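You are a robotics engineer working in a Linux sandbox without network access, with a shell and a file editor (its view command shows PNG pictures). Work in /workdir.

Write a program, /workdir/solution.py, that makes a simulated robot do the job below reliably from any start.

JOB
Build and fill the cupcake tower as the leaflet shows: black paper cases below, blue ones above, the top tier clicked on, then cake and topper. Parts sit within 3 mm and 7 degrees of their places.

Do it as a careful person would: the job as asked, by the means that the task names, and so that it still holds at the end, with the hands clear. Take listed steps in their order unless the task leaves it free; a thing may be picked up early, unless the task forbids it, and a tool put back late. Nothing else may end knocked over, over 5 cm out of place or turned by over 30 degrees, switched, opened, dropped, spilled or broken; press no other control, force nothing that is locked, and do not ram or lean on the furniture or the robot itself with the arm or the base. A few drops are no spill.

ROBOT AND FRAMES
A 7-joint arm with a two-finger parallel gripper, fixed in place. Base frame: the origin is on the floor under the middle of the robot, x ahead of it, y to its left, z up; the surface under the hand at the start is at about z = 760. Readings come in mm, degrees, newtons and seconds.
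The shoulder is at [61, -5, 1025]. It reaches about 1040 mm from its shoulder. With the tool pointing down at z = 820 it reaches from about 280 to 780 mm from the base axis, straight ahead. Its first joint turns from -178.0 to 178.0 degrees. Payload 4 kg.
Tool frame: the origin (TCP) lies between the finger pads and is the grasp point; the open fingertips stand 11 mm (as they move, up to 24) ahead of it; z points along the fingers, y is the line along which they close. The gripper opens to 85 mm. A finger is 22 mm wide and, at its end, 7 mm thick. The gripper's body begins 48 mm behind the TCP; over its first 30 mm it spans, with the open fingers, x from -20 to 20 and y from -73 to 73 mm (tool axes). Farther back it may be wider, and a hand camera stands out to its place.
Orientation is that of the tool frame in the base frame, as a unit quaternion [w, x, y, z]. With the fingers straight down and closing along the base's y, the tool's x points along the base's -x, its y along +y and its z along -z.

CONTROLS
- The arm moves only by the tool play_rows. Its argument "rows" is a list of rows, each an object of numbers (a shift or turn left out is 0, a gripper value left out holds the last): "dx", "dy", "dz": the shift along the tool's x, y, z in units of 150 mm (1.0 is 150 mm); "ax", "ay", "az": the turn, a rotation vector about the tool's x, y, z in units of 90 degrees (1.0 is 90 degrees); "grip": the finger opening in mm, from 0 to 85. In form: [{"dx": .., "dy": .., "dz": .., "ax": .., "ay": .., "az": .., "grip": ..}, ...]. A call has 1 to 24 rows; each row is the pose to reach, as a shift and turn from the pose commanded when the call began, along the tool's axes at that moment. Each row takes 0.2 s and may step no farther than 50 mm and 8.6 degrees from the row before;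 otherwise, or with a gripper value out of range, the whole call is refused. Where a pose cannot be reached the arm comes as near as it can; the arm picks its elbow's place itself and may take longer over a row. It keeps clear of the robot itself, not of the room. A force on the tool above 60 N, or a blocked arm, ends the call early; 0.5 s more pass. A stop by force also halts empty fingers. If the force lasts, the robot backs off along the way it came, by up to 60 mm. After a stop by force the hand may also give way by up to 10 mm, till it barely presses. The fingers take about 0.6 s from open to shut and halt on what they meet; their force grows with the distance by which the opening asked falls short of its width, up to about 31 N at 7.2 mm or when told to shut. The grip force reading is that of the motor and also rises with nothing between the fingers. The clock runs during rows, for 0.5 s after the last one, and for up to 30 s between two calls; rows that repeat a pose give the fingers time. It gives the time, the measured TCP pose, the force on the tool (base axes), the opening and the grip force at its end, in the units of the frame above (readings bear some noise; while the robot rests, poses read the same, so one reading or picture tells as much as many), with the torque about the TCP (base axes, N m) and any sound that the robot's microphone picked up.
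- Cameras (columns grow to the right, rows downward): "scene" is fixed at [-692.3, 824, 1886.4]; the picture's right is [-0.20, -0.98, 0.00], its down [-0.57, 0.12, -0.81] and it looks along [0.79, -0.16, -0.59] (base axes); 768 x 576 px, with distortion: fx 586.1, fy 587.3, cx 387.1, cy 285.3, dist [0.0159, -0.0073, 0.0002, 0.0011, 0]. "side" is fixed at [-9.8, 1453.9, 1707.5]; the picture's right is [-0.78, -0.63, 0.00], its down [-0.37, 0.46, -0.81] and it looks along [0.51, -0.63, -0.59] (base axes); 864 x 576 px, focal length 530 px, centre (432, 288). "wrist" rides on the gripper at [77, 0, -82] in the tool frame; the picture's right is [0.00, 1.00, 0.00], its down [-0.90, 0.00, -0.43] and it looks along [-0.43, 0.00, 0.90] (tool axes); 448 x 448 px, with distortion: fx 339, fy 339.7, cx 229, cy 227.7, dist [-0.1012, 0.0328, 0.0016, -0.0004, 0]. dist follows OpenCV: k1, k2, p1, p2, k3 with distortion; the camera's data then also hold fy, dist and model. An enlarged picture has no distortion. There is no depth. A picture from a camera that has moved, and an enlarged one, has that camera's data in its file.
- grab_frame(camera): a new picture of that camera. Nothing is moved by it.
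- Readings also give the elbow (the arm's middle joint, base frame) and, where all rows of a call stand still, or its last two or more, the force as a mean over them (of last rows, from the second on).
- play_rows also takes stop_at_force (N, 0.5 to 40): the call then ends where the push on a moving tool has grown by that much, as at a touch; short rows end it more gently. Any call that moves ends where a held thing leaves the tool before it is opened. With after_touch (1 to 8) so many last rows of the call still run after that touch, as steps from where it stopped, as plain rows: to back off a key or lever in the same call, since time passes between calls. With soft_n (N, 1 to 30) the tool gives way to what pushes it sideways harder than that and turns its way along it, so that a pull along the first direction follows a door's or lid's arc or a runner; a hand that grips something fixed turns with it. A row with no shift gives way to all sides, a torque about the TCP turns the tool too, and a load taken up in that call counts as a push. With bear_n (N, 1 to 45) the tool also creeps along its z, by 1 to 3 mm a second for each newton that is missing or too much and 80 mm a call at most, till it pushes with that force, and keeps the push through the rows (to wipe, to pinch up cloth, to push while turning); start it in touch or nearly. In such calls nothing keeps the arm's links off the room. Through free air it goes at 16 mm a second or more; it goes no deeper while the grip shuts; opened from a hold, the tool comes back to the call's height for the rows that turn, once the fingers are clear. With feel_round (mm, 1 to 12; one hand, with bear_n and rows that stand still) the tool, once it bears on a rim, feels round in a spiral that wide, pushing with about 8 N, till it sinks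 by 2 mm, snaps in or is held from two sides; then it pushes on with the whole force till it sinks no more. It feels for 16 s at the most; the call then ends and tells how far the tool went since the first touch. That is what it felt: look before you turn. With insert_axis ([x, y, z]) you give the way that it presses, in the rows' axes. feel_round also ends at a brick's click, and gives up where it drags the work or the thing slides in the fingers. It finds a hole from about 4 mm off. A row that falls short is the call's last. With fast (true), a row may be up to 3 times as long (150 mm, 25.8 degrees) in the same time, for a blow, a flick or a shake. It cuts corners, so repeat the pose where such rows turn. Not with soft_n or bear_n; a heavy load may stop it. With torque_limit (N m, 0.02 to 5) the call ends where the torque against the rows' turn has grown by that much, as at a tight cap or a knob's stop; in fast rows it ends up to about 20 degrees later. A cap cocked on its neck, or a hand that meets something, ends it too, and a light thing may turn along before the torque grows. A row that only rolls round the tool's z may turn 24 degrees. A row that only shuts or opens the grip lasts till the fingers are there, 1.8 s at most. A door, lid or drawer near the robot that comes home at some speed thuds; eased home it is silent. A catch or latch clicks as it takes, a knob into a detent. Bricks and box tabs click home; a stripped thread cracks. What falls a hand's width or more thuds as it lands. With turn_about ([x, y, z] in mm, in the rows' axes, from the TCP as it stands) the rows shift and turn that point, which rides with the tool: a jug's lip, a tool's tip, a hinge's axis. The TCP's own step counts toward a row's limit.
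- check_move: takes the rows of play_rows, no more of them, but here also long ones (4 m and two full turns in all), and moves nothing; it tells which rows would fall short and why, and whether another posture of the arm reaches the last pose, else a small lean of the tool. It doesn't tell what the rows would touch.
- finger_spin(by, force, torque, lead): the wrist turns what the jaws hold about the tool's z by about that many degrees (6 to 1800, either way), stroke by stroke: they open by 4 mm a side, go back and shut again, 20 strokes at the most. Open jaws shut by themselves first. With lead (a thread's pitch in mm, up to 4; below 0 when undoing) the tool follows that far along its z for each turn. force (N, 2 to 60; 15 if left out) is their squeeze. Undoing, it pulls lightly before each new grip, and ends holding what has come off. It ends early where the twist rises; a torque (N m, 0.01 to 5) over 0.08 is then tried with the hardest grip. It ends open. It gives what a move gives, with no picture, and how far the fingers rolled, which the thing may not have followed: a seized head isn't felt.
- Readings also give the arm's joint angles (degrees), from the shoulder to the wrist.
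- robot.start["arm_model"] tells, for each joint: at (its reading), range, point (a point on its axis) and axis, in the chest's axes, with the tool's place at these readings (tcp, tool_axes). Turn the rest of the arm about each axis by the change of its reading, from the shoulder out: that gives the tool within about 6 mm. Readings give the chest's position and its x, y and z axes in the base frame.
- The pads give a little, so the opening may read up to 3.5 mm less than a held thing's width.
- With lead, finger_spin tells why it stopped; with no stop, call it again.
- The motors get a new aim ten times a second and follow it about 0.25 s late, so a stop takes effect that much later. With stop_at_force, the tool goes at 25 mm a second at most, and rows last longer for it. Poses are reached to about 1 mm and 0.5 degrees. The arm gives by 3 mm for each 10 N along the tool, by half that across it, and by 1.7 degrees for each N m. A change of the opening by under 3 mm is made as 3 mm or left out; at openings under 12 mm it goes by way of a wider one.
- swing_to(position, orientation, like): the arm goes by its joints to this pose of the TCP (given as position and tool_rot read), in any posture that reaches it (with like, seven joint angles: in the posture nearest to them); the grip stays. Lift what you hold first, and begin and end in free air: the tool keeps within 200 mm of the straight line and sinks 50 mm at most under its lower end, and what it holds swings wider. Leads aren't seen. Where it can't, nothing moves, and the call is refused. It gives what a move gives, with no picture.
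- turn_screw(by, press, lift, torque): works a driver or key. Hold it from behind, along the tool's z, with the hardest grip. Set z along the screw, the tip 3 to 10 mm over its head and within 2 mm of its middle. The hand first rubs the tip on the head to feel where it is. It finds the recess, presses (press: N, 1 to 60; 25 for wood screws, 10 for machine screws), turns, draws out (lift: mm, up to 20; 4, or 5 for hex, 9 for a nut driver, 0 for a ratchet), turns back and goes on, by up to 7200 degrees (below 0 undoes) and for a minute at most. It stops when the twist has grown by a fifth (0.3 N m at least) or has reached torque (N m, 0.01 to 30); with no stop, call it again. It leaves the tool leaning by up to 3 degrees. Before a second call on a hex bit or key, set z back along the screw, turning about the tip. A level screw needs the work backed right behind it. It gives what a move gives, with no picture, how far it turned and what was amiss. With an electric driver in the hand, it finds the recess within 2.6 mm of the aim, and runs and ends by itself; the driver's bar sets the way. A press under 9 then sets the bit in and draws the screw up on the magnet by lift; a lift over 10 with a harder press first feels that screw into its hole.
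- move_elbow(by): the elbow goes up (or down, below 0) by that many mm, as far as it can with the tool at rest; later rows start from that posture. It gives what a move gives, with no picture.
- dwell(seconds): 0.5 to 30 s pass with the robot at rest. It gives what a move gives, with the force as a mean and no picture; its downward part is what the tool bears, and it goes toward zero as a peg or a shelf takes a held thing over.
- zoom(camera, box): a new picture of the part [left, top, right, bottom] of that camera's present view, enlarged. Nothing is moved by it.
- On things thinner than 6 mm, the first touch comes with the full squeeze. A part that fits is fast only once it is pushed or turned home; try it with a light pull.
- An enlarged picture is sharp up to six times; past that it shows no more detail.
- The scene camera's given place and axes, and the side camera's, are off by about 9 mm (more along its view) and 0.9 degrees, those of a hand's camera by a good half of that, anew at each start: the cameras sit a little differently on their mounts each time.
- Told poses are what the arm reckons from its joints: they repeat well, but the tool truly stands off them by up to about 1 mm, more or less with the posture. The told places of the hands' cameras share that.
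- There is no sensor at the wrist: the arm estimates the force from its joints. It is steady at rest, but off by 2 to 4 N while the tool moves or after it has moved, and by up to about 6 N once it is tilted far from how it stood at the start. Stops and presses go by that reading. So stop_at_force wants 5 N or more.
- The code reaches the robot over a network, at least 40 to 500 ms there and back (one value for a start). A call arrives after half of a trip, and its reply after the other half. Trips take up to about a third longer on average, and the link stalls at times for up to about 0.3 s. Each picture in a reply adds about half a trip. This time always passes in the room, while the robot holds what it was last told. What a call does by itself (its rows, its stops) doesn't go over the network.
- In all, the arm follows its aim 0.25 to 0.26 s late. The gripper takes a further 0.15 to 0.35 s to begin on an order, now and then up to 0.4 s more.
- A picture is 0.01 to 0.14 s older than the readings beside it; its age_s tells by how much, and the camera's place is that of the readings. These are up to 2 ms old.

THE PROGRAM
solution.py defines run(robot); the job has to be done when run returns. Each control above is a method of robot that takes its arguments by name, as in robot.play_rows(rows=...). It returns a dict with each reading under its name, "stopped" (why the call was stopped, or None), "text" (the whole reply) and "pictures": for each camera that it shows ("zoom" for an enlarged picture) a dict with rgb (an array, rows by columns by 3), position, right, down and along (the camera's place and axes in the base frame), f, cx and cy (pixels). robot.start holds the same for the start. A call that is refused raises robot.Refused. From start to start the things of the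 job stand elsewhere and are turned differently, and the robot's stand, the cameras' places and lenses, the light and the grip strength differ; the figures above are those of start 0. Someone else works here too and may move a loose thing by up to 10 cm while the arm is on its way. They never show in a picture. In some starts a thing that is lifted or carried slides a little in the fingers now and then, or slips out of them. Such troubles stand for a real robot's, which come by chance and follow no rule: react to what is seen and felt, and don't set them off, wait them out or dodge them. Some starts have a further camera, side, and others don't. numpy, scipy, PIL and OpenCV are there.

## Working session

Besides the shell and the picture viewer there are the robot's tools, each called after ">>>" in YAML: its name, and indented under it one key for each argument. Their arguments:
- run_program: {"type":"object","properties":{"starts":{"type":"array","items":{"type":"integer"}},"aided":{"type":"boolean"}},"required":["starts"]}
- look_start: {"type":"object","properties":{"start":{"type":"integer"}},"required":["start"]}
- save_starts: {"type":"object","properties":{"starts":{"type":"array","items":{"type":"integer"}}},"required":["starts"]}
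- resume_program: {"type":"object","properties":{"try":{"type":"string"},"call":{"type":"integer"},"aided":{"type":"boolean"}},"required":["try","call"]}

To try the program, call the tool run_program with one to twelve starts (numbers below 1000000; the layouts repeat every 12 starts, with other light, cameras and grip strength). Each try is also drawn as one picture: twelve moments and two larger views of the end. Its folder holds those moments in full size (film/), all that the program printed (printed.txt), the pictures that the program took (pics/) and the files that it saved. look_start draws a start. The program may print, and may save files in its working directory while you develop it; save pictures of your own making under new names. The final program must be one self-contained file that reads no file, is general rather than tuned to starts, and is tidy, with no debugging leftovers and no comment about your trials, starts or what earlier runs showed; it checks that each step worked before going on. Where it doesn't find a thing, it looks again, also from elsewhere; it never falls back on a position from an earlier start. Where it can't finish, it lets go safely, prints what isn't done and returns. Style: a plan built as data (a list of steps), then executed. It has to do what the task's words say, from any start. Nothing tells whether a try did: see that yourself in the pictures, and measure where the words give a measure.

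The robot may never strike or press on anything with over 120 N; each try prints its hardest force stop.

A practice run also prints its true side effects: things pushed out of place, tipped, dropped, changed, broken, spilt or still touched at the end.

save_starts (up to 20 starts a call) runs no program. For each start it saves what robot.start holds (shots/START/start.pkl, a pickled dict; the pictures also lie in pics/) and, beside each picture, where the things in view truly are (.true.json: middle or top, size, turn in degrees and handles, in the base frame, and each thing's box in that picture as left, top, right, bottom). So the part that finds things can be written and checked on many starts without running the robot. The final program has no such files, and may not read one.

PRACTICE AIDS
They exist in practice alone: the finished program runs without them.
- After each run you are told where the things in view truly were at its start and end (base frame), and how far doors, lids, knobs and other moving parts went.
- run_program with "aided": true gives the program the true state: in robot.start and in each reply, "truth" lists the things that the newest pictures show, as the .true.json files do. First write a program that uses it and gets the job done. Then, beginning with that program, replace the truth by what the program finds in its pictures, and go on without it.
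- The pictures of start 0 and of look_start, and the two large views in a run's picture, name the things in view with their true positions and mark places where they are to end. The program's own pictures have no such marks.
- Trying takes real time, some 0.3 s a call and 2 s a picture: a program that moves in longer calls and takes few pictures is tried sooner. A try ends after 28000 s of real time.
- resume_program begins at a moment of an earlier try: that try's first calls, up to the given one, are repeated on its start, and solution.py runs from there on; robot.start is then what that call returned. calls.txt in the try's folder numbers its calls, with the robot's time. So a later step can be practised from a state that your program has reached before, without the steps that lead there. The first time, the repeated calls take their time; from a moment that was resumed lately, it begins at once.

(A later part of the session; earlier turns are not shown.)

```bash
cd /workdir && cat src/i_build.py
```

```text
# ---------------------------------------------------------------- the plan

@dataclass
class Joint:
    depth: float        # how far the part sinks in
    turns: int          # in how many turns about its axis the part is right; 0: in any
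    lean: float         # how far the hand may lean from the part's axis
    keyed: bool = False
    click: bool = False


WELL = Joint(WELL_DEPTH, 1, 35)
SQUARE = Joint(PEG_HEIGHT, 4, 20, keyed=True)
SNAP = Joint(9, 0, 20, click=True)
DOWEL = Joint(20, 0, 35)
HOLE = Joint(20, 2, 90)
TABLE = Joint(0, 0, 120)


@dataclass(eq=False)
class Step:
    """Puts a part of a kind on the part of an earlier step, at a seat in that part's frame."""
    kind: Kind
    on: "Step" = None
    seat: np.ndarray = None
    joint: Joint = None
    thing: Thing = None     # the part, once it is seen to sit right


def make_plan():
    """The leaflet's steps, in its order. The bottom tier stays where it stands."""
    bottom = Step(BOTTOM)
    red = Step(RED_PILLAR, bottom, Z * 36, SQUARE)
    lower = [Step(CHOCOLATE, bottom, well + Z * (28 - WELL_DEPTH), WELL) for well in BOTTOM_WELLS]
    middle = Step(MIDDLE, red, Z * 62, SQUARE)
    blue = Step(BLUE_PILLAR, middle, Z * 24, SQUARE)
    upper = [Step(VANILLA, middle, well + Z * (10 - WELL_DEPTH), WELL) for well in MIDDLE_WELLS]
    top = Step(TOP, blue, Z * 62, SNAP)
    cake = Step(CAKE, top, Z * 20, DOWEL)
    topper = Step(TOPPER, cake, Z * 24, HOLE)
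    return [bottom, red, *lower, middle, blue, *upper, top, cake, topper]


# ---------------------------------------------------------------- handling

HOVER = 75.0
PITCHES = (0, 10, 18, 26, 35, 45, 55, 65, 78, 90, 100, 110, 120)
BEST_MERIT = 22.0


def backed(T, distance):
    """The tool drawn back along its fingers."""
    return T @ pose(-Z * distance)


def grasps(thing, most_lean):
    """The ways to take a thing: (hold, how awkward, the tool's pose in the thing's frame)."""
    up = thing.pose[2, :3]
    for rank, hold in enumerate(thing.kind.holds):
        for side in hold.sides or bearing(up) * (tilt_of(thing.pose) > 4) + np.arange(0, 360, 15):
            for pitch in sorted({sign * p for p in PITCHES if p <= most_lean for sign in (1, -1)}):
                for dip in {hold.dip, min(hold.dip, 6) if pitch else hold.dip}:
                    grasp = pose(Z * hold.height, Z * side) @ pose(turn=Y * pitch) @ backed(DOWN, tip_reach(hold.width) - dip)
                    if up @ grasp[:3, 2] < -.5:
                        hides_stick = thing.kind is TOPPER and pitch > 0
                        yield hold, .35 * abs(pitch) + 3 * (dip < hold.dip) + 25 * rank + 6 * hides_stick, grasp


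class Hand:
    """Takes parts, and puts them down."""

    def __init__(self, arm, eyes, room):
        self.arm, self.eyes, self.room = arm, eyes, room
        self.hold, self.origin = None, None

    def merit(self, poses, opening, ignore=()):
        """How well the open hand can come to each pose and go again; minus infinity where it can't."""
        poses, merit = np.asarray(poses), np.full(len(poses), -np.inf)
        ease = np.minimum(self.arm.ease(poses), self.arm.ease(backed(poses, HOVER)))
        able = ease > 0
        if able.any():
            gap = np.min([self.room.clearance(backed(poses[able], d), hand_balls(opening), ignore) for d in (0, 22, 45)], axis=0)
            merit[able] = np.where(gap > .8, BEST_MERIT * (.6 * np.minimum(gap / 9, 1) + .4 * np.minimum(ease[able] / 22, 1)), -np.inf)
        return merit

    def turning(self, poses):
        """What it costs to turn the hand to each pose."""
        return .01 * np.abs(wrap(np.array([lean_and_yaw(T)[1] for T in poses]) - lean_and_yaw(self.arm.pose)[1]))

    def choose_grasp(self, thing, seats, joint):
        """The best way to take the thing that also lets it be put on one of the seats: (merit, hold, grasp)."""
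        ways, rated = list(grasps(thing, joint.lean)), []
        for hold in thing.kind.holds:
            own = [way for way in ways if way[0] is hold]
            if own and seats:
                poses = thing.pose @ np.array([grasp for *_, grasp in own])
                merits = self.merit(poses, hold.width + 20, [thing] * (thing.kind is TOPPER)) - self.turning(poses)
                rated += [(merit - cost, hold, grasp) for merit, (_, cost, grasp) in zip(merits, own)]
        best = (-np.inf, None, None)
        for merit, hold, grasp in sorted(rated, key=lambda entry: -entry[0]):
            if merit + BEST_MERIT <= best[0] + 1:
                break
            total = merit + self.merit(np.array(seats) @ grasp, hold.width + 12, [thing]).max()
            if total > best[0]:
                best = (total, hold, grasp)
        return best

    def stands_flat(self, thing):
        """Whether the thing stands upright on the cloth or a board; if so, its pose is set to that."""
        height = thing.pose[2, 3] - self.room.level
        support = 0 if height < BOARD / 2 else BOARD
        flat = tilt_of(thing.pose) < 6 and abs(height - support) < 3.5 and thing.kind is not TOPPER
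        if flat:
            thing.pose = raised(aligned(thing.pose, Z), support - height)
        return flat

    def approach(self, thing, seats, joint):
        """Brings the open hand over the thing and measures it from there; gives the pose in which to take it."""
        arm, eyes, name = self.arm, self.eyes, thing.kind.name
        checked = not self.stands_flat(thing) and eyes.inspect(thing)
        for _ in range(4):
            _, self.hold, grasp = self.choose_grasp(thing, seats, joint)
            if grasp is None:
                raise Trouble(f"the {name} can't be reached")
            hover = backed(thing.pose @ grasp, HOVER)
            arm.grip(min(arm.opening, self.hold.width + 20))
            arm.travel(hover)
            arm.grip(self.hold.width + 20)
            TAG[0] = 'hover'
            views = [eyes.view(thing)]
            if eyes.measure(thing, views, (4, 4, .7, 1, 1, 5) if self.stands_flat(thing) else (2, 2, 1, 1.5, 1.5, 2)) or checked:
                goal = thing.pose @ grasp
                if norm(backed(goal, HOVER)[:3, 3] - hover[:3, 3]) < 9 and self.merit([goal], arm.opening, [thing])[0] > -np.inf:
                    return goal
            else:
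                checked = eyes.inspect(thing, views)
                if not checked:
                    break
        raise Trouble(f"the {name} is no longer where it was")

    def pick(self, thing, seats, joint):
        arm, name = self.arm, thing.kind.name
        goal = self.approach(thing, seats, joint)
        arm.slide(backed(goal, 55))
        if not arm.feel(goal, 7):
            arm.slide(backed(goal, HOVER))
            raise Trouble(f"the fingers met something on their way to the {name}")
        self.close(thing.kind)
        held = inv(arm.pose) @ thing.pose
        arm.load, self.origin = Thing(thing.kind, pose(-Y * apply(held, Z * self.hold.height)[1]) @ held), thing.pose
        self.room.things.remove(thing)
        in_stand = thing.kind is TOPPER and tilt_of(thing.pose) < 12
        lifted = pose(28 * (thing.pose[:3, 2] if in_stand else Z)) @ arm.command
        for _ in range(3):
            if self.holds() and not arm.slide(lifted, step=7) and self.holds():
                return
            self.look_at_load()
        raise Trouble(f"the {name} didn't come up with the fingers")

    def close(self, kind):
        """Shuts the fingers. On a soft part they can lose their hold before they settle, so the hand stays till they have."""
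        for _ in range(6):
            if not self.arm.play([self.arm.command] * (20 if kind.soft else 4), self.hold.squeeze):
                break

    def holds(self):
        """Whether the fingers' readings allow for the part being there; a soft one is held too lightly to be felt."""
        felt = self.arm.reply["grip_force"] > 1 or self.arm.load.kind.soft
        return felt and abs(self.arm.opening - self.hold.width) < 7.5

    def sees_load(self, swings=(0, 20, -20, 40, -40, 60, -60)):
        """Measures how the held part sits in the fingers; gives the view, if it is there."""
        squash = min((self.arm.opening + 1) / self.hold.width, 1) if self.arm.load.kind.soft else 1
        TAG[0] = 'load'
        return self.holds() and self.eyes.measure_load(squash, swings)

    def unmoved(self):
        """Whether the held part still sits in the fingers as it did."""
        load, before = self.arm.load, self.arm.load.pose
        seen = self.sees_load(())
        change, load.pose = inv(before) @ load.pose, before
        P('unmoved', bool(seen), (apply(change, Z * self.hold.height) - Z * self.hold.height).round(1), turn_of(change).round(1))
        return seen and norm(apply(change, Z * self.hold.height) - Z * self.hold.height) < 2.5 and norm(turn_of(change)) < 3

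    def look_at_load(self):
        arm, kind = self.arm, self.arm.load.kind
        views = self.sees_load()
        if not views:
            raise Trouble(f"the {kind.name} has slipped")
        if kind is RED_PILLAR:
            yaws = np.arange(0, 90, 1.5)
            scores = peg_scores(views, arm.pose @ arm.load.pose @ pose(Z * 62.2), yaws)
            P('peg yaw', wrap(yaws[gaussian_filter1d(scores, 2, mode="wrap").argmax()], 90))
            arm.load.pose = arm.load.pose @ spin(wrap(yaws[gaussian_filter1d(scores, 2, mode="wrap").argmax()], 90))

    def lift_clear(self):
        """Draws the held part straight up out of whatever it sits in."""
        arm = self.arm
        higher = [raised(arm.command, height) for height in range(0, 40, 6)]
        clear = self.room.clearance(higher, np.pad(arm.load.hull(), ((0, 0), (0, 1)))) > 4
        if not clear[0]:
            arm.play(higher[1:1 + clear.argmax() if clear.any() else None])

    def carry(self, seats, joint):
        """Carries the held part over the best of the seats; gives that seat's number."""
        arm = self.arm
        for _ in range(3):
            self.lift_clear()
            goals = np.array(seats) @ inv(arm.load.pose)
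            merit = self.merit(goals, self.hold.width + 12) - self.turning(goals)
            try:
                for i in np.argsort(-merit)[:8]:
                    if merit[i] > -np.inf and arm.route(raised(goals[i], joint.depth + 25)) is not None:
                        arm.travel(raised(goals[i], joint.depth + 25))
                        return i
                break
            except Slip:
                self.look_at_load()
        raise Trouble(f"the {arm.load.kind.name} can't be brought to its place")

    def hover(self, seats, joint):
        """Carries the held part over a seat, and again if it turns out to sit askew; gives that seat's number."""
        for _ in range(3):
            number, before = self.carry(seats, joint), self.arm.load.pose
            self.look_at_load()
            if norm(turn_of(inv(before) @ self.arm.load.pose)) < 6:
                break
        return number

    def short_of(self, seat):
        """How far the held part is above the seat."""
        return (self.arm.pose @ self.arm.load.pose)[2, 3] - seat[2, 3]

    def lower(self, seat, joint):
        goal = seat @ inv(self.arm.load.pose)
        if self.short_of(seat) > joint.depth + 5:
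            self.arm.feel(raised(goal, joint.depth + 4), 8)
        self.arm.feel(raised(goal, -1), 6)
        P('short', self.short_of(seat))

    def press(self, poses, force):
        self.arm.play(poses, bear_n=force, insert_axis=(self.arm.command[:3, :3].T @ -Z).tolist())

    def turned_on(self, seat, angle):
        """The tool's pose, at its present height, with the held part turned so far from the seat."""
        goal = seat @ spin(angle) @ inv(self.arm.load.pose)
        return raised(goal, self.arm.command[2, 3] - goal[2, 3])

    def twist_in(self, seat, joint):
        """Turns the held part on a square peg, under a light push, until it drops; gives how far it was turned."""
        way = max((1, -1), key=lambda way: self.arm.ease([self.turned_on(seat, way * a) for a in (35, 70, 105)]).min())
        for angle in way * np.arange(8, 105, 8):
            self.press([self.turned_on(seat, angle - way * rest) for rest in (6, 4, 2, 0, 0)], 5)
            P('twist', angle, self.short_of(seat))
            if self.short_of(seat) < joint.depth - 2:
                self.lower(seat @ spin(angle), joint)
                if self.short_of(seat) < 3:
                    break
        return angle

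    def click_home(self):
        for force in (30, 42):
            self.press([self.arm.command] * 10, force)
            if "snap" in self.arm.reply["text"] or "click" in self.arm.reply["text"]:
                break

    def release(self, seat):
        """Lets go of the held part and draws back; gives it as a thing in the room."""
        arm = self.arm
        thing = Thing(arm.load.kind, seat)
        arm.grip(self.hold.width + 12)
        arm.load = None
        self.room.things.append(thing)
        arm.slide(backed(arm.command, HOVER))
        return thing

    def parking(self, thing):
        """Places on the bare cloth where the thing could be left for a moment."""
        room, size = self.room, thing.kind.size
        spots = apply(room.table, STRIP[room.cloth > size + 6])
        free = np.min([other.distance(spots + Z * 15) for other in room.things if other is not thing], axis=0)
        worth = np.minimum(free - size, 45) - .1 * np.abs(norm(spots - self.arm.shoulder) - 580)
        spots, chosen = spots[free > size + 10][np.argsort(-worth[free > size + 10])], []
        while len(spots) and len(chosen) < 4:
            chosen.append(pose(spots[0]))
            spots = spots[norm(spots - spots[0]) > 70]
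        return chosen

    def make_ready(self, thing, seats, joint):
        """Sets down a thing that can't go straight to its seat: upright, or else lying a handier way round."""
        spots = self.parking(thing)
        upright = [spot @ spin(yaw) for spot in spots for yaw in range(0, 360, 15) if thing.kind is not TOPPER]
        rests = upright
        if self.choose_grasp(thing, upright, TABLE)[2] is None:
            self.room.things.remove(thing)
            lying = [Thing(thing.kind, spot @ way @ spin(bearing(way[2]) - bearing(thing.pose[2])))
                     for spot in spots[:2] for way in stances(thing.kind, False)[::2] if tilt_of(way) > 45]
            merits = [self.choose_grasp(other, upright[:24] or seats, TABLE if upright else joint)[0] for other in lying]
            rests = [other.pose for other, merit in zip(lying, merits) if merit > max(merits) - 8]
            self.room.things.append(thing)
        self.pick(thing, rests, TABLE)
        rest = rests[self.hover(rests, TABLE)]
        self.lower(rest, TABLE)
        self.release(rest)

    def let_go(self):
        """Empties the hand: a part that is still held is put back where it was taken from."""
        arm = self.arm
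        if arm.load is None:
            return
        if self.sees_load() or self.holds() and not arm.load.kind.soft:
            try:
                self.carry([self.origin], TABLE)
                self.lower(self.origin, TABLE)
            except Trouble:
                arm.feel(raised(arm.command, -self.short_of(pose(Z * self.room.level))), 6)
        self.room.things.remove(self.release(self.origin))


# ---------------------------------------------------------------- building

ATTEMPTS = 6
SHIFT_ALLOWED, TURN_ALLOWED = 3.0, 7.0
PLAY = 3.0      # how far a part can turn on a square peg, either way


class Builder:
    """Carries out the steps of a plan."""

    def __init__(self, robot, plan):
        self.robot, self.plan, self.room = robot, plan, Room()
        self.arm = Arm(robot, self.room)
        self.eyes = Eyes(robot, self.arm, self.room)
        self.hand = Hand(self.arm, self.eyes, self.room)

    def survey(self):
        TAG[0] = 'survey'
        self.eyes.survey([step.kind for step in self.plan if step.thing is None])

    def take_stock(self):
        """Finds the bottom tier, and then the other parts."""
        self.room.things = []
        TAG[0] = 'cal'
        self.plan[0].thing = self.eyes.find_table()
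        self.room.things = [self.plan[0].thing]
        self.survey()

    def seats(self, step):
        """The poses in which the step's part is right. The bottom tier sets the turn of all parts."""
        seat = placed(self.plan[0].thing.pose, apply(aligned(step.on.thing.pose, Z), step.seat))
        count = step.joint.turns or 24
        return [aligned(seat, Z) @ spin(360 * k / count) for k in range(count)]

    def gauge(self):
        """The highest part of the tower that shows well where the tower stands."""
        return [step.thing for step in self.plan if step.thing and step.kind in (BOTTOM, MIDDLE, TOP, CAKE)][-1]

    def measure_tower(self, views, slack=2.0):
        gauge = self.gauge()
        before = gauge.pose[:3, 3]
        reaches = [reach for reach in (16, 8, 4, 2, 1, 1) if reach <= 2 * slack]
        seen = self.eyes.measure(gauge, views, (slack, slack, .5, .3, .3, slack), reaches)
        for thing in self.room.things:
            if thing.seated and thing is not gauge:
                thing.pose = pose(gauge.pose[:3, 3] - before) @ thing.pose
        return seen

    def fetch(self, step):
        """Takes up a part for the step, setting it down on the way if the hand needs another grip."""
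        seats = self.seats(step)
        for _ in range(4):
            things = [thing for thing in self.room.things if thing.kind is step.kind and not thing.seated]
            things = [thing for thing in things if norm(thing.pose[:3, 3] - seats[0][:3, 3]) < 30] or things
            if not things:
                raise Trouble(f"no {step.kind.name} is to be seen")
            merits = [self.hand.choose_grasp(thing, seats, step.joint)[0] for thing in things]
            P('merits', np.round(merits, 1))
            if max(merits) > -np.inf:
                return self.hand.pick(things[np.argmax(merits)], seats, step.joint)
            self.hand.make_ready(min(things, key=lambda thing: tilt_of(thing.pose)), seats, step.joint)
        raise Trouble(f"the {step.kind.name} can't be taken so that it would go on")

    def even_out(self, seat, angle):
        """After a twist, turns back the tier that was dragged along, and leaves the held part in the middle of its play."""
        gauge, way = self.gauge(), np.sign(angle)
        TAG[0] = 'base'
        self.measure_tower([self.eyes.view()], 4)
        dragged = max(way * wrap(bearing(gauge.pose[:3, 0]) - bearing(self.plan[0].thing.pose[:3, 0]), 90), 0)
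        P('dragged', dragged)
        turns = [*np.linspace(0, -dragged, 5), -dragged, *np.linspace(-dragged, PLAY - dragged, 3)]
        self.arm.play([self.hand.turned_on(seat, angle + way * turn) for turn in turns])
        gauge.pose = gauge.pose @ spin(-way * dragged)

    def sight(self, step, number, wary):
        """Measures the tower from where the hand hovers; gives the step's seat of that number."""
        TAG[0] = 'base'
        if self.measure_tower([self.eyes.view()]) is False and wary:
            raise Trouble("the tower isn't where it was")
        return self.seats(step)[number]

    def insert(self, step, wary):
        """Puts the held part into its joint; gives the seat."""
        hand, joint = self.hand, step.joint
        for _ in range(4):
            seat = self.sight(step, hand.hover(self.seats(step), joint), wary)
            hand.lower(seat, joint)
            if joint.keyed and hand.short_of(seat) > 3:
                angle = hand.twist_in(seat, joint)
                if hand.short_of(seat) < 3:
                    self.even_out(seat, angle)
            if joint.click and hand.short_of(seat) < joint.depth - 1.5:
                hand.click_home()
            if hand.hold.squeeze and joint.depth > WELL_DEPTH:
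                hand.look_at_load()
            if hand.short_of(seat) < 4:
                return seat
        raise Trouble(f"the {step.kind.name} doesn't go in")

    def thread(self, step, wary):
        """Puts the topper's stick into its hole; a miss shows by the topper giving way in the fingers."""
        hand, joint = self.hand, step.joint
        for _ in range(5):
            hand.carry([hand.origin], joint)        # the white stick shows over the board, but not over the cake
            hand.look_at_load()
            seat = self.sight(step, hand.carry(self.seats(step), joint), wary)
            if hand.unmoved():
                hand.lower(raised(seat, joint.depth - 5), TABLE)
                if hand.short_of(seat) < joint.depth - 3 and hand.unmoved():
                    hand.lower(raised(seat, 1), TABLE)
                    return seat
        raise Trouble(f"the {step.kind.name} doesn't go in")

    def put(self, step, wary):
        """Puts a part in the step's place; gives it, as it is then seen to sit."""
        self.fetch(step)
        thing = self.hand.release((self.thread if step.joint is HOLE else self.insert)(step, wary))
        TAG[0] = 'after'
        if not self.eyes.inspect(thing, [self.eyes.view(thing)]):
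            self.room.things.remove(thing)
            raise Trouble(f"the {step.kind.name} didn't stay in its place")
        return thing

    def recover(self, step):
        """Empties the hand and looks at everything again; gives the step's part if that is on the tower."""
        self.hand.let_go()
        TAG[0] = 'recover'
        views = self.eyes.views_from([(self.gauge().middle, turn, 35, 380) for turn in (60, -60)])
        if not self.measure_tower(views, 8) and self.gauge().kind is BOTTOM and self.plan[1].thing is None:
            return self.take_stock()
        self.room.things = [thing for thing in self.room.things if thing.seated or thing.distance(self.seats(step)[0][:3, 3]) > 10]
        thing = Thing(step.kind, self.seats(step)[0])
        if self.eyes.inspect(thing):
            self.room.things.append(thing)
            return thing
        return self.survey()

    def judge(self, step, thing, share):
        """Counts the step as done if the thing sits within a share of what is allowed."""
        seat = min(self.seats(step), key=lambda seat: norm(turn_of(inv(seat) @ thing.pose)))
        turn = norm(turn_of(inv(seat) @ thing.pose)) if thing.kind.shows_turn else tilt_of(thing.pose)
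        P('judge', (thing.pose[:3, 3] - seat[:3, 3]).round(1), 'turn %.1f' % turn)
        shift = thing.pose[:3, 3] - seat[:3, 3]
        if max(norm(shift[:2]), 1.2 * shift[2], -shift[2] / 2) < share * SHIFT_ALLOWED and turn < TURN_ALLOWED - .5:
            thing.pose = placed(aligned(thing.pose, Z), seat[:3, 3])
            thing.seated, step.thing = True, thing

    def carry_out(self, step):
        """Works on a step until its part is seen to sit right; gives why that failed, or None."""
        trouble = None
        for attempt in range(ATTEMPTS):
            try:
                if step.on is None:
                    return self.take_stock()
                thing = self.recover(step) if trouble else None
                self.judge(step, thing or self.put(step, attempt == 0), .87 if attempt < 2 else 1)
                trouble = None
                if step.thing:
                    return None
            except (Trouble, self.robot.Refused) as error:
                P('TROUBLE', error)
                trouble = str(error)
        return trouble or f"the {step.kind.name} doesn't sit right"


def run(robot):
    plan = make_plan()
    builder = Builder(robot, plan)
    for number, step in enumerate(plan):
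        failure = builder.carry_out(step)
        if failure:
            builder.hand.let_go()
            print(f"Stopped, as {failure}. Not done: " + ", ".join(later.kind.name for later in plan[number:]))
            return
    print("The tower is built, and each part was seen to sit right.")
```

```bash
cd /workdir && cat src/a_geom.py src/b_shape.py src/c_kinds.py
```

```text
import copy
import itertools
from collections import Counter
from dataclasses import dataclass, field
from functools import cached_property

import cv2
import numpy as np
from scipy.ndimage import distance_transform_edt, gaussian_filter1d, map_coordinates
from scipy.spatial.transform import Rotation

# ---------------------------------------------------------------- poses (4 x 4; mm, degrees)

X, Y, Z = np.eye(3)


def pose(at=(0, 0, 0), turn=(0, 0, 0)):
    """A pose from a place and a rotation vector."""
    T = np.eye(4)
    T[:3, :3] = Rotation.from_rotvec(np.asarray(turn, float), degrees=True).as_matrix()
    T[:3, 3] = at
    return T


def spin(angle):
    return pose(turn=Z * angle)


def placed(T, at):
    """The orientation of T at another place."""
    T = T.copy()
    T[:3, 3] = at
    return T


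def raised(T, height):
    return placed(T, T[:3, 3] + Z * height)


def inv(T):
    return np.linalg.inv(T)


def apply(T, points):
    return np.asarray(points, float) @ T[:3, :3].T + T[:3, 3]


def turn_of(T):
    return Rotation.from_matrix(T[:3, :3]).as_rotvec(degrees=True)


def mended(T):
    """The true pose that is nearest to a slightly skewed one."""
    return pose(T[:3, 3], turn_of(T))


def norm(v):
    return np.linalg.norm(v, axis=-1)


def unit(v):
    return v / np.maximum(norm(v), 1e-9)[..., None]


def angle_between(a, b):
    return np.degrees(2 * np.arctan2(norm(unit(a) - unit(b)), norm(unit(a) + unit(b))))


def tilt_of(T):
    return angle_between(T[:3, 2], Z)


def bearing(v):
    return np.degrees(np.arctan2(v[1], v[0]))


def heading(angle):
    angle = np.radians(angle)
    return np.stack([np.cos(angle), np.sin(angle), np.zeros_like(angle)], -1)


def wrap(angle, period=360.0):
    return (angle + period / 2) % period - period / 2


def aligned(T, axis):
    """T turned the shortest way, in place, so that its z lies along the axis."""
    turn = unit(np.cross(T[:3, 2], axis) + 1e-9 * T[:3, 0]) * angle_between(T[:3, 2], axis)
    return placed(pose(turn=turn) @ T, T[:3, 3])


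def around(centre, radius, step):
    """Places on a level grid within the radius."""
    steps = np.arange(-(radius // step), radius // step + 1) * step
    offsets = np.stack(np.meshgrid(steps, steps, 0), -1).reshape(-1, 3)
    return centre + offsets[norm(offsets) <= radius]


def outside(*gaps):
    """Distance to a body from the distances to its square-set faces."""
    gaps = np.stack(gaps)
    return np.sqrt(np.sum(np.maximum(gaps, 0) ** 2, 0)) + np.minimum(gaps.max(0), 0)


# ---------------------------------------------------------------- shapes

WHITE, RED, SKY, NAVY, BLACK, TAN, FLORAL, SHADE, BACKGROUND, CLOTH, UNKNOWN, TRIM = range(12)
PAINT = np.array([(225, 220, 215), (205, 35, 35), (130, 180, 210), (25, 30, 75), (35, 30, 35), (270, 225, 155),
                  (95, 125, 180), (150, 145, 140), (110, 120, 125), (15, 100, 240), (0, 0, 0), (0, 0, 0)], float)
PAINT = np.c_[PAINT, 130 * (np.arange(len(PAINT)) == FLORAL)]       # red, green, blue and how patterned it is


class Lathe:
    """A turned surface: corners (radius, height, colour of the stretch that follows), about the z of a frame.

    holes: (x, y, radius) of what is cut out. stripes: the width in degrees of four red stripes.
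    """

    def __init__(self, corners, frame=np.eye(4), holes=(), stripes=0.0):
        corners = np.array(corners, float)
        self.corners, self.colours = corners[:, :2], corners[:-1, 2].astype(int)
        self.frame, self.into = frame, inv(frame)
        self.holes, self.stripes = holes, stripes

    def cast(self, eye, rays):
        """Distance to the first hit of each ray, and the colour there."""
        o, d = apply(self.into, eye), (rays @ self.into[:3, :3].T)[:, None, :]
        start, step = self.corners[:-1], np.diff(self.corners, axis=0)
        nr, nz = unit(step)[:, 1], -unit(step)[:, 0]
        level = nr * start[:, 0] + nz * start[:, 1]
        rest = level - nz * o[2]
        a = nr ** 2 * (d[..., 0] ** 2 + d[..., 1] ** 2) - (nz * d[..., 2]) ** 2
        b = nr ** 2 * (o[0] * d[..., 0] + o[1] * d[..., 1]) + rest * nz * d[..., 2]
        c = nr ** 2 * (o[0] ** 2 + o[1] ** 2) - rest ** 2
        root = np.sqrt(np.maximum(b * b - a * c, 0))
        t = np.stack([-b - root, -b + root]) / np.where(np.abs(a) < 1e-12, 1e-12, a)
        x, y, z = (o[k] + t * d[..., k] for k in range(3))
        r = np.hypot(x, y)
        share = ((r - start[:, 0]) * step[:, 0] + (z - start[:, 1]) * step[:, 1]) / norm(step) ** 2
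        hit = (t > 0) & (share >= 0) & (share <= 1) & (np.abs(nr * r + nz * z - level) < 1e-2)
        for hx, hy, radius in self.holes:
            hit &= np.hypot(x - hx, y - hy) > radius
        t = np.where(hit, t, np.inf).min(axis=0)
        depth, colour = t.min(axis=1), self.colours[t.argmin(axis=1)]
        if self.stripes:
            p = o + np.where(np.isfinite(depth), depth, 0)[:, None] * d[:, 0]
            colour = np.where(np.abs(wrap(bearing(p.T), 90)) < self.stripes / 2, RED, colour)
        return depth, colour

    def edges(self, eye, spacing):
        """Where edges may show from the eye: rows of (place along the profile, azimuth, runs round the axis)."""
        o, rows = apply(self.into, eye), []
        for i, (r, z) in enumerate(self.corners):
            count = int(min(2 * np.pi * r / spacing, 120))
            rows += [(i, 2 * np.pi * k / count, 1) for k in range(count)]
        for i, (start, step) in enumerate(zip(self.corners, np.diff(self.corners, axis=0))):
            if abs(step[1]) > 1e-6:
                reach = (start[0] + step[0] / step[1] * (o[2] - start[1])) / max(np.hypot(o[0], o[1]), 1e-6)
                count = int(round(norm(step) / spacing)) * (abs(reach) < 1)
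                rows += [(i + (k + .5) / count, np.arctan2(o[1], o[0]) + side * np.arccos(reach), 0)
                         for k in range(count) for side in (-1, 1)]
            if self.stripes:
                rows += [(i + .5, np.radians(90 * k + side * self.stripes / 2), 0) for k in range(4) for side in (-1, 1)]
        return np.array(rows).reshape(-1, 3)

    def points(self, along, azimuth):
        r, z = (np.interp(along, np.arange(len(self.corners)), column) for column in self.corners.T)
        return apply(self.frame, np.stack([r * np.cos(azimuth), r * np.sin(azimuth), z], -1))


def cast(lathes, T, eye, rays):
    """First hits of rays on a shape that stands at T."""
    depth, colour = np.full(len(rays), np.inf), np.full(len(rays), BACKGROUND)
    eye, rays = apply(inv(T), eye), rays @ inv(T)[:3, :3].T
    for lathe in lathes:
        d, c = lathe.cast(eye, rays)
        depth, colour = np.minimum(d, depth), np.where(d < depth, c, colour)
    return depth, colour


# ---------------------------------------------------------------- the parts (origin under the middle, z up)

WELL_RADIUS, WELL_DEPTH, PEG_SIDE, PEG_HEIGHT = 19.4, 5.0, 14.0, 12.0


@dataclass
class Hold:
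    """Where the fingers take a part."""
    height: float
    width: float
    dip: float              # how far the fingertips reach past that height
    squeeze: float = 0.0    # the opening that is asked for
    sides: tuple = None     # the turns about its axis from which it can be taken; None: any


@dataclass(eq=False)
class Kind:
    name: str
    lathes: list            # how it looks
    solids: list            # the room it takes: cylinders (radius, from height, to height)
    holds: tuple = ()       # the best one first
    rests: tuple = ()       # how else than upright it may rest: (tilt, height of the origin, turn about its axis)
    yaws: tuple = (0,)      # the turns about its axis at which its outline differs
    beads: list = None      # red spots on top, which show how it is turned
    soft: bool = False

    @property
    def shows_turn(self):
        return len(self.yaws) > 1 or self.beads is not None

    @property
    def height(self):
        return max(top for _, _, top in self.solids)

    @property
    def size(self):
        return np.hypot(max(radius for radius, _, _ in self.solids), self.height / 2)


@dataclass(eq=False)
class Thing:
    kind: Kind
    pose: np.ndarray
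    seated: bool = False

    @property
    def middle(self):
        return apply(self.pose, Z * self.kind.height / 2)

    def distance(self, points):
        """How far the points are outside it."""
        p = apply(inv(self.pose), points)
        r = np.hypot(p[..., 0], p[..., 1])
        return np.min([outside(r - radius, np.abs(p[..., 2] - (low + high) / 2) - (high - low) / 2)
                       for radius, low, high in self.kind.solids], axis=0)

    def hull(self, margin=0.0):
        """Points all over it."""
        return apply(self.pose, [r * heading(a) + Z * z for radius, low, high in self.kind.solids
                                 for r in np.arange(radius + margin, 0, -22) for z in (low, (low + high) / 2, high + margin)
                                 for a in np.linspace(0, 360, max(6, int(r / 2.5)), endpoint=False)])


def wells(count, radius, first):
    return [radius * heading(first + 360 / count * k) for k in range(count)]


def square_peg(height):
    return [(10, height, UNKNOWN), (10, height + PEG_HEIGHT, UNKNOWN), (0, height + PEG_HEIGHT, UNKNOWN)]


def plate(radius, low, high):
    return [(0, low, SHADE), (radius, low, RED), (radius, high, RED), (radius - .45, high, WHITE)]


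def tier(radius, top, hub, places):
    body = plate(radius, top - 10, top) + [(16.5, top, UNKNOWN), (16.5, hub, UNKNOWN)] + square_peg(hub)
    well = [(0, top - WELL_DEPTH, SKY), (WELL_RADIUS, top - WELL_DEPTH, SHADE), (WELL_RADIUS, top, SHADE)]
    return [Lathe(body, holes=[(x, y, WELL_RADIUS) for x, y, _ in places])] + [Lathe(well, pose(p)) for p in places]


def pillar(name, band, peg):
    body = [(0, 0, SHADE), (16, 0, WHITE), (16, 16, WHITE), (13.5, 20.5, WHITE), (13.5, 26.1, band),
            (13.5, 42.1, WHITE), (13.5, 51.8, WHITE), (16, 56, WHITE), (16, 62.2, WHITE)]
    return Kind(name, [Lathe(body + peg)], [(16, 0, 62), (10, 62, peg[-1][1])], [Hold(59, 32, 19)], [(90, 16, 0)])


def cupcake(name, case, icing):
    paper = [(0, .5, case), (17.95, .5, case), (22.35, 28.4, icing), (0, 28.4, icing)]
    swirl = [(20, -3, icing), (22.5, 2.3, icing), (21.2, 5.2, icing), (16.7, 10.5, UNKNOWN), (17, 17, UNKNOWN),
             (12, 20, TRIM), (0, 20, TRIM)]
    rope = np.array([(-3.3, 3.65, 50.05), (1, 11.65, 50), (6.5, -2.1, 47.5), (13.3, -8.7, 43.5)])
    return Kind(name, [Lathe(paper), Lathe(swirl, pose((-.75, 0, 30), (5, -.8, 0)))], [(23, 0, 40), (19, 40, 55)],
                [Hold(30, 45, 16, 40.7)], [(81, 17.5, 0)], beads=rope, soft=True)


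def life_ring():
    tube = [(13 + 5 * x, 4.05 * y, WHITE) for x, y, _ in heading(np.arange(10, 371, 20))]
    stick = [(0, 0, WHITE), (1.7, 0, WHITE), (1.7, 5, UNKNOWN), (1.7, 18, WHITE), (1.7, 33, WHITE)]     # partly in a stand
    return [Lathe(tube, pose(Z * 50, X * 90) @ spin(45), stripes=40), Lathe(stick)]


BOTTOM_WELLS, MIDDLE_WELLS = wells(6, 76.1, 0), wells(4, 52.1, 45)
BOTTOM = Kind("bottom tier", tier(104.65, 28, 36, BOTTOM_WELLS), [(105, 0, 28), (16, 28, 36), (10, 36, 48)], yaws=range(0, 60, 12))
MIDDLE = Kind("middle tier", tier(78.6, 10, 24, MIDDLE_WELLS), [(79, 0, 10), (16, 10, 24), (10, 24, 36)],
              [Hold(19, 32, 6)], yaws=range(0, 90, 15))
TOP = Kind("top tier", [Lathe(plate(42.5, 12, 20) + [(6.4, 20, WHITE), (6.4, 38, WHITE), (4.4, 40, WHITE), (0, 40, WHITE)])],
           [(16, 0, 12), (43, 12, 20), (6.4, 20, 40)], [Hold(33, 13, 10)], [(25, 0, 0)])
RED_PILLAR = pillar("red banded pillar", RED, square_peg(62.2))
BLUE_PILLAR = pillar("blue banded pillar", NAVY, [(6.6, 62.2, WHITE), (6.6, 69, WHITE), (4.6, 71.2, WHITE), (0, 71.2, WHITE)])
CHOCOLATE = cupcake("cupcake in a black case", BLACK, TAN)
VANILLA = cupcake("cupcake in a blue case", FLORAL, WHITE)
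CAKE = Kind("cake", [Lathe([(0, 0, SHADE), (27.55, 0, UNKNOWN), (29.5, 1.5, UNKNOWN), (28.9, 2.6, SHADE), (27.55, 3.9, WHITE),
                            (27.55, 39, WHITE), (26, 42.5, WHITE), (23, 44, WHITE), (2.55, 44, BLACK), (0, 44, BLACK)])],
            [(28.5, 0, 44)], [Hold(26, 55, 16, 49.5)], [(14, 3, 0), (90, 27.5, 0)], soft=True)
TOPPER = Kind("topper", life_ring(), [(2, 0, 32), (18, 32, 68)],
              [Hold(50, 8.3, 14, 3, (0, 180)), Hold(50, 36, 2.5, 31, (90, 270))], [(88, 3, 90), (76, 4, 0)], range(0, 180, 22))
```

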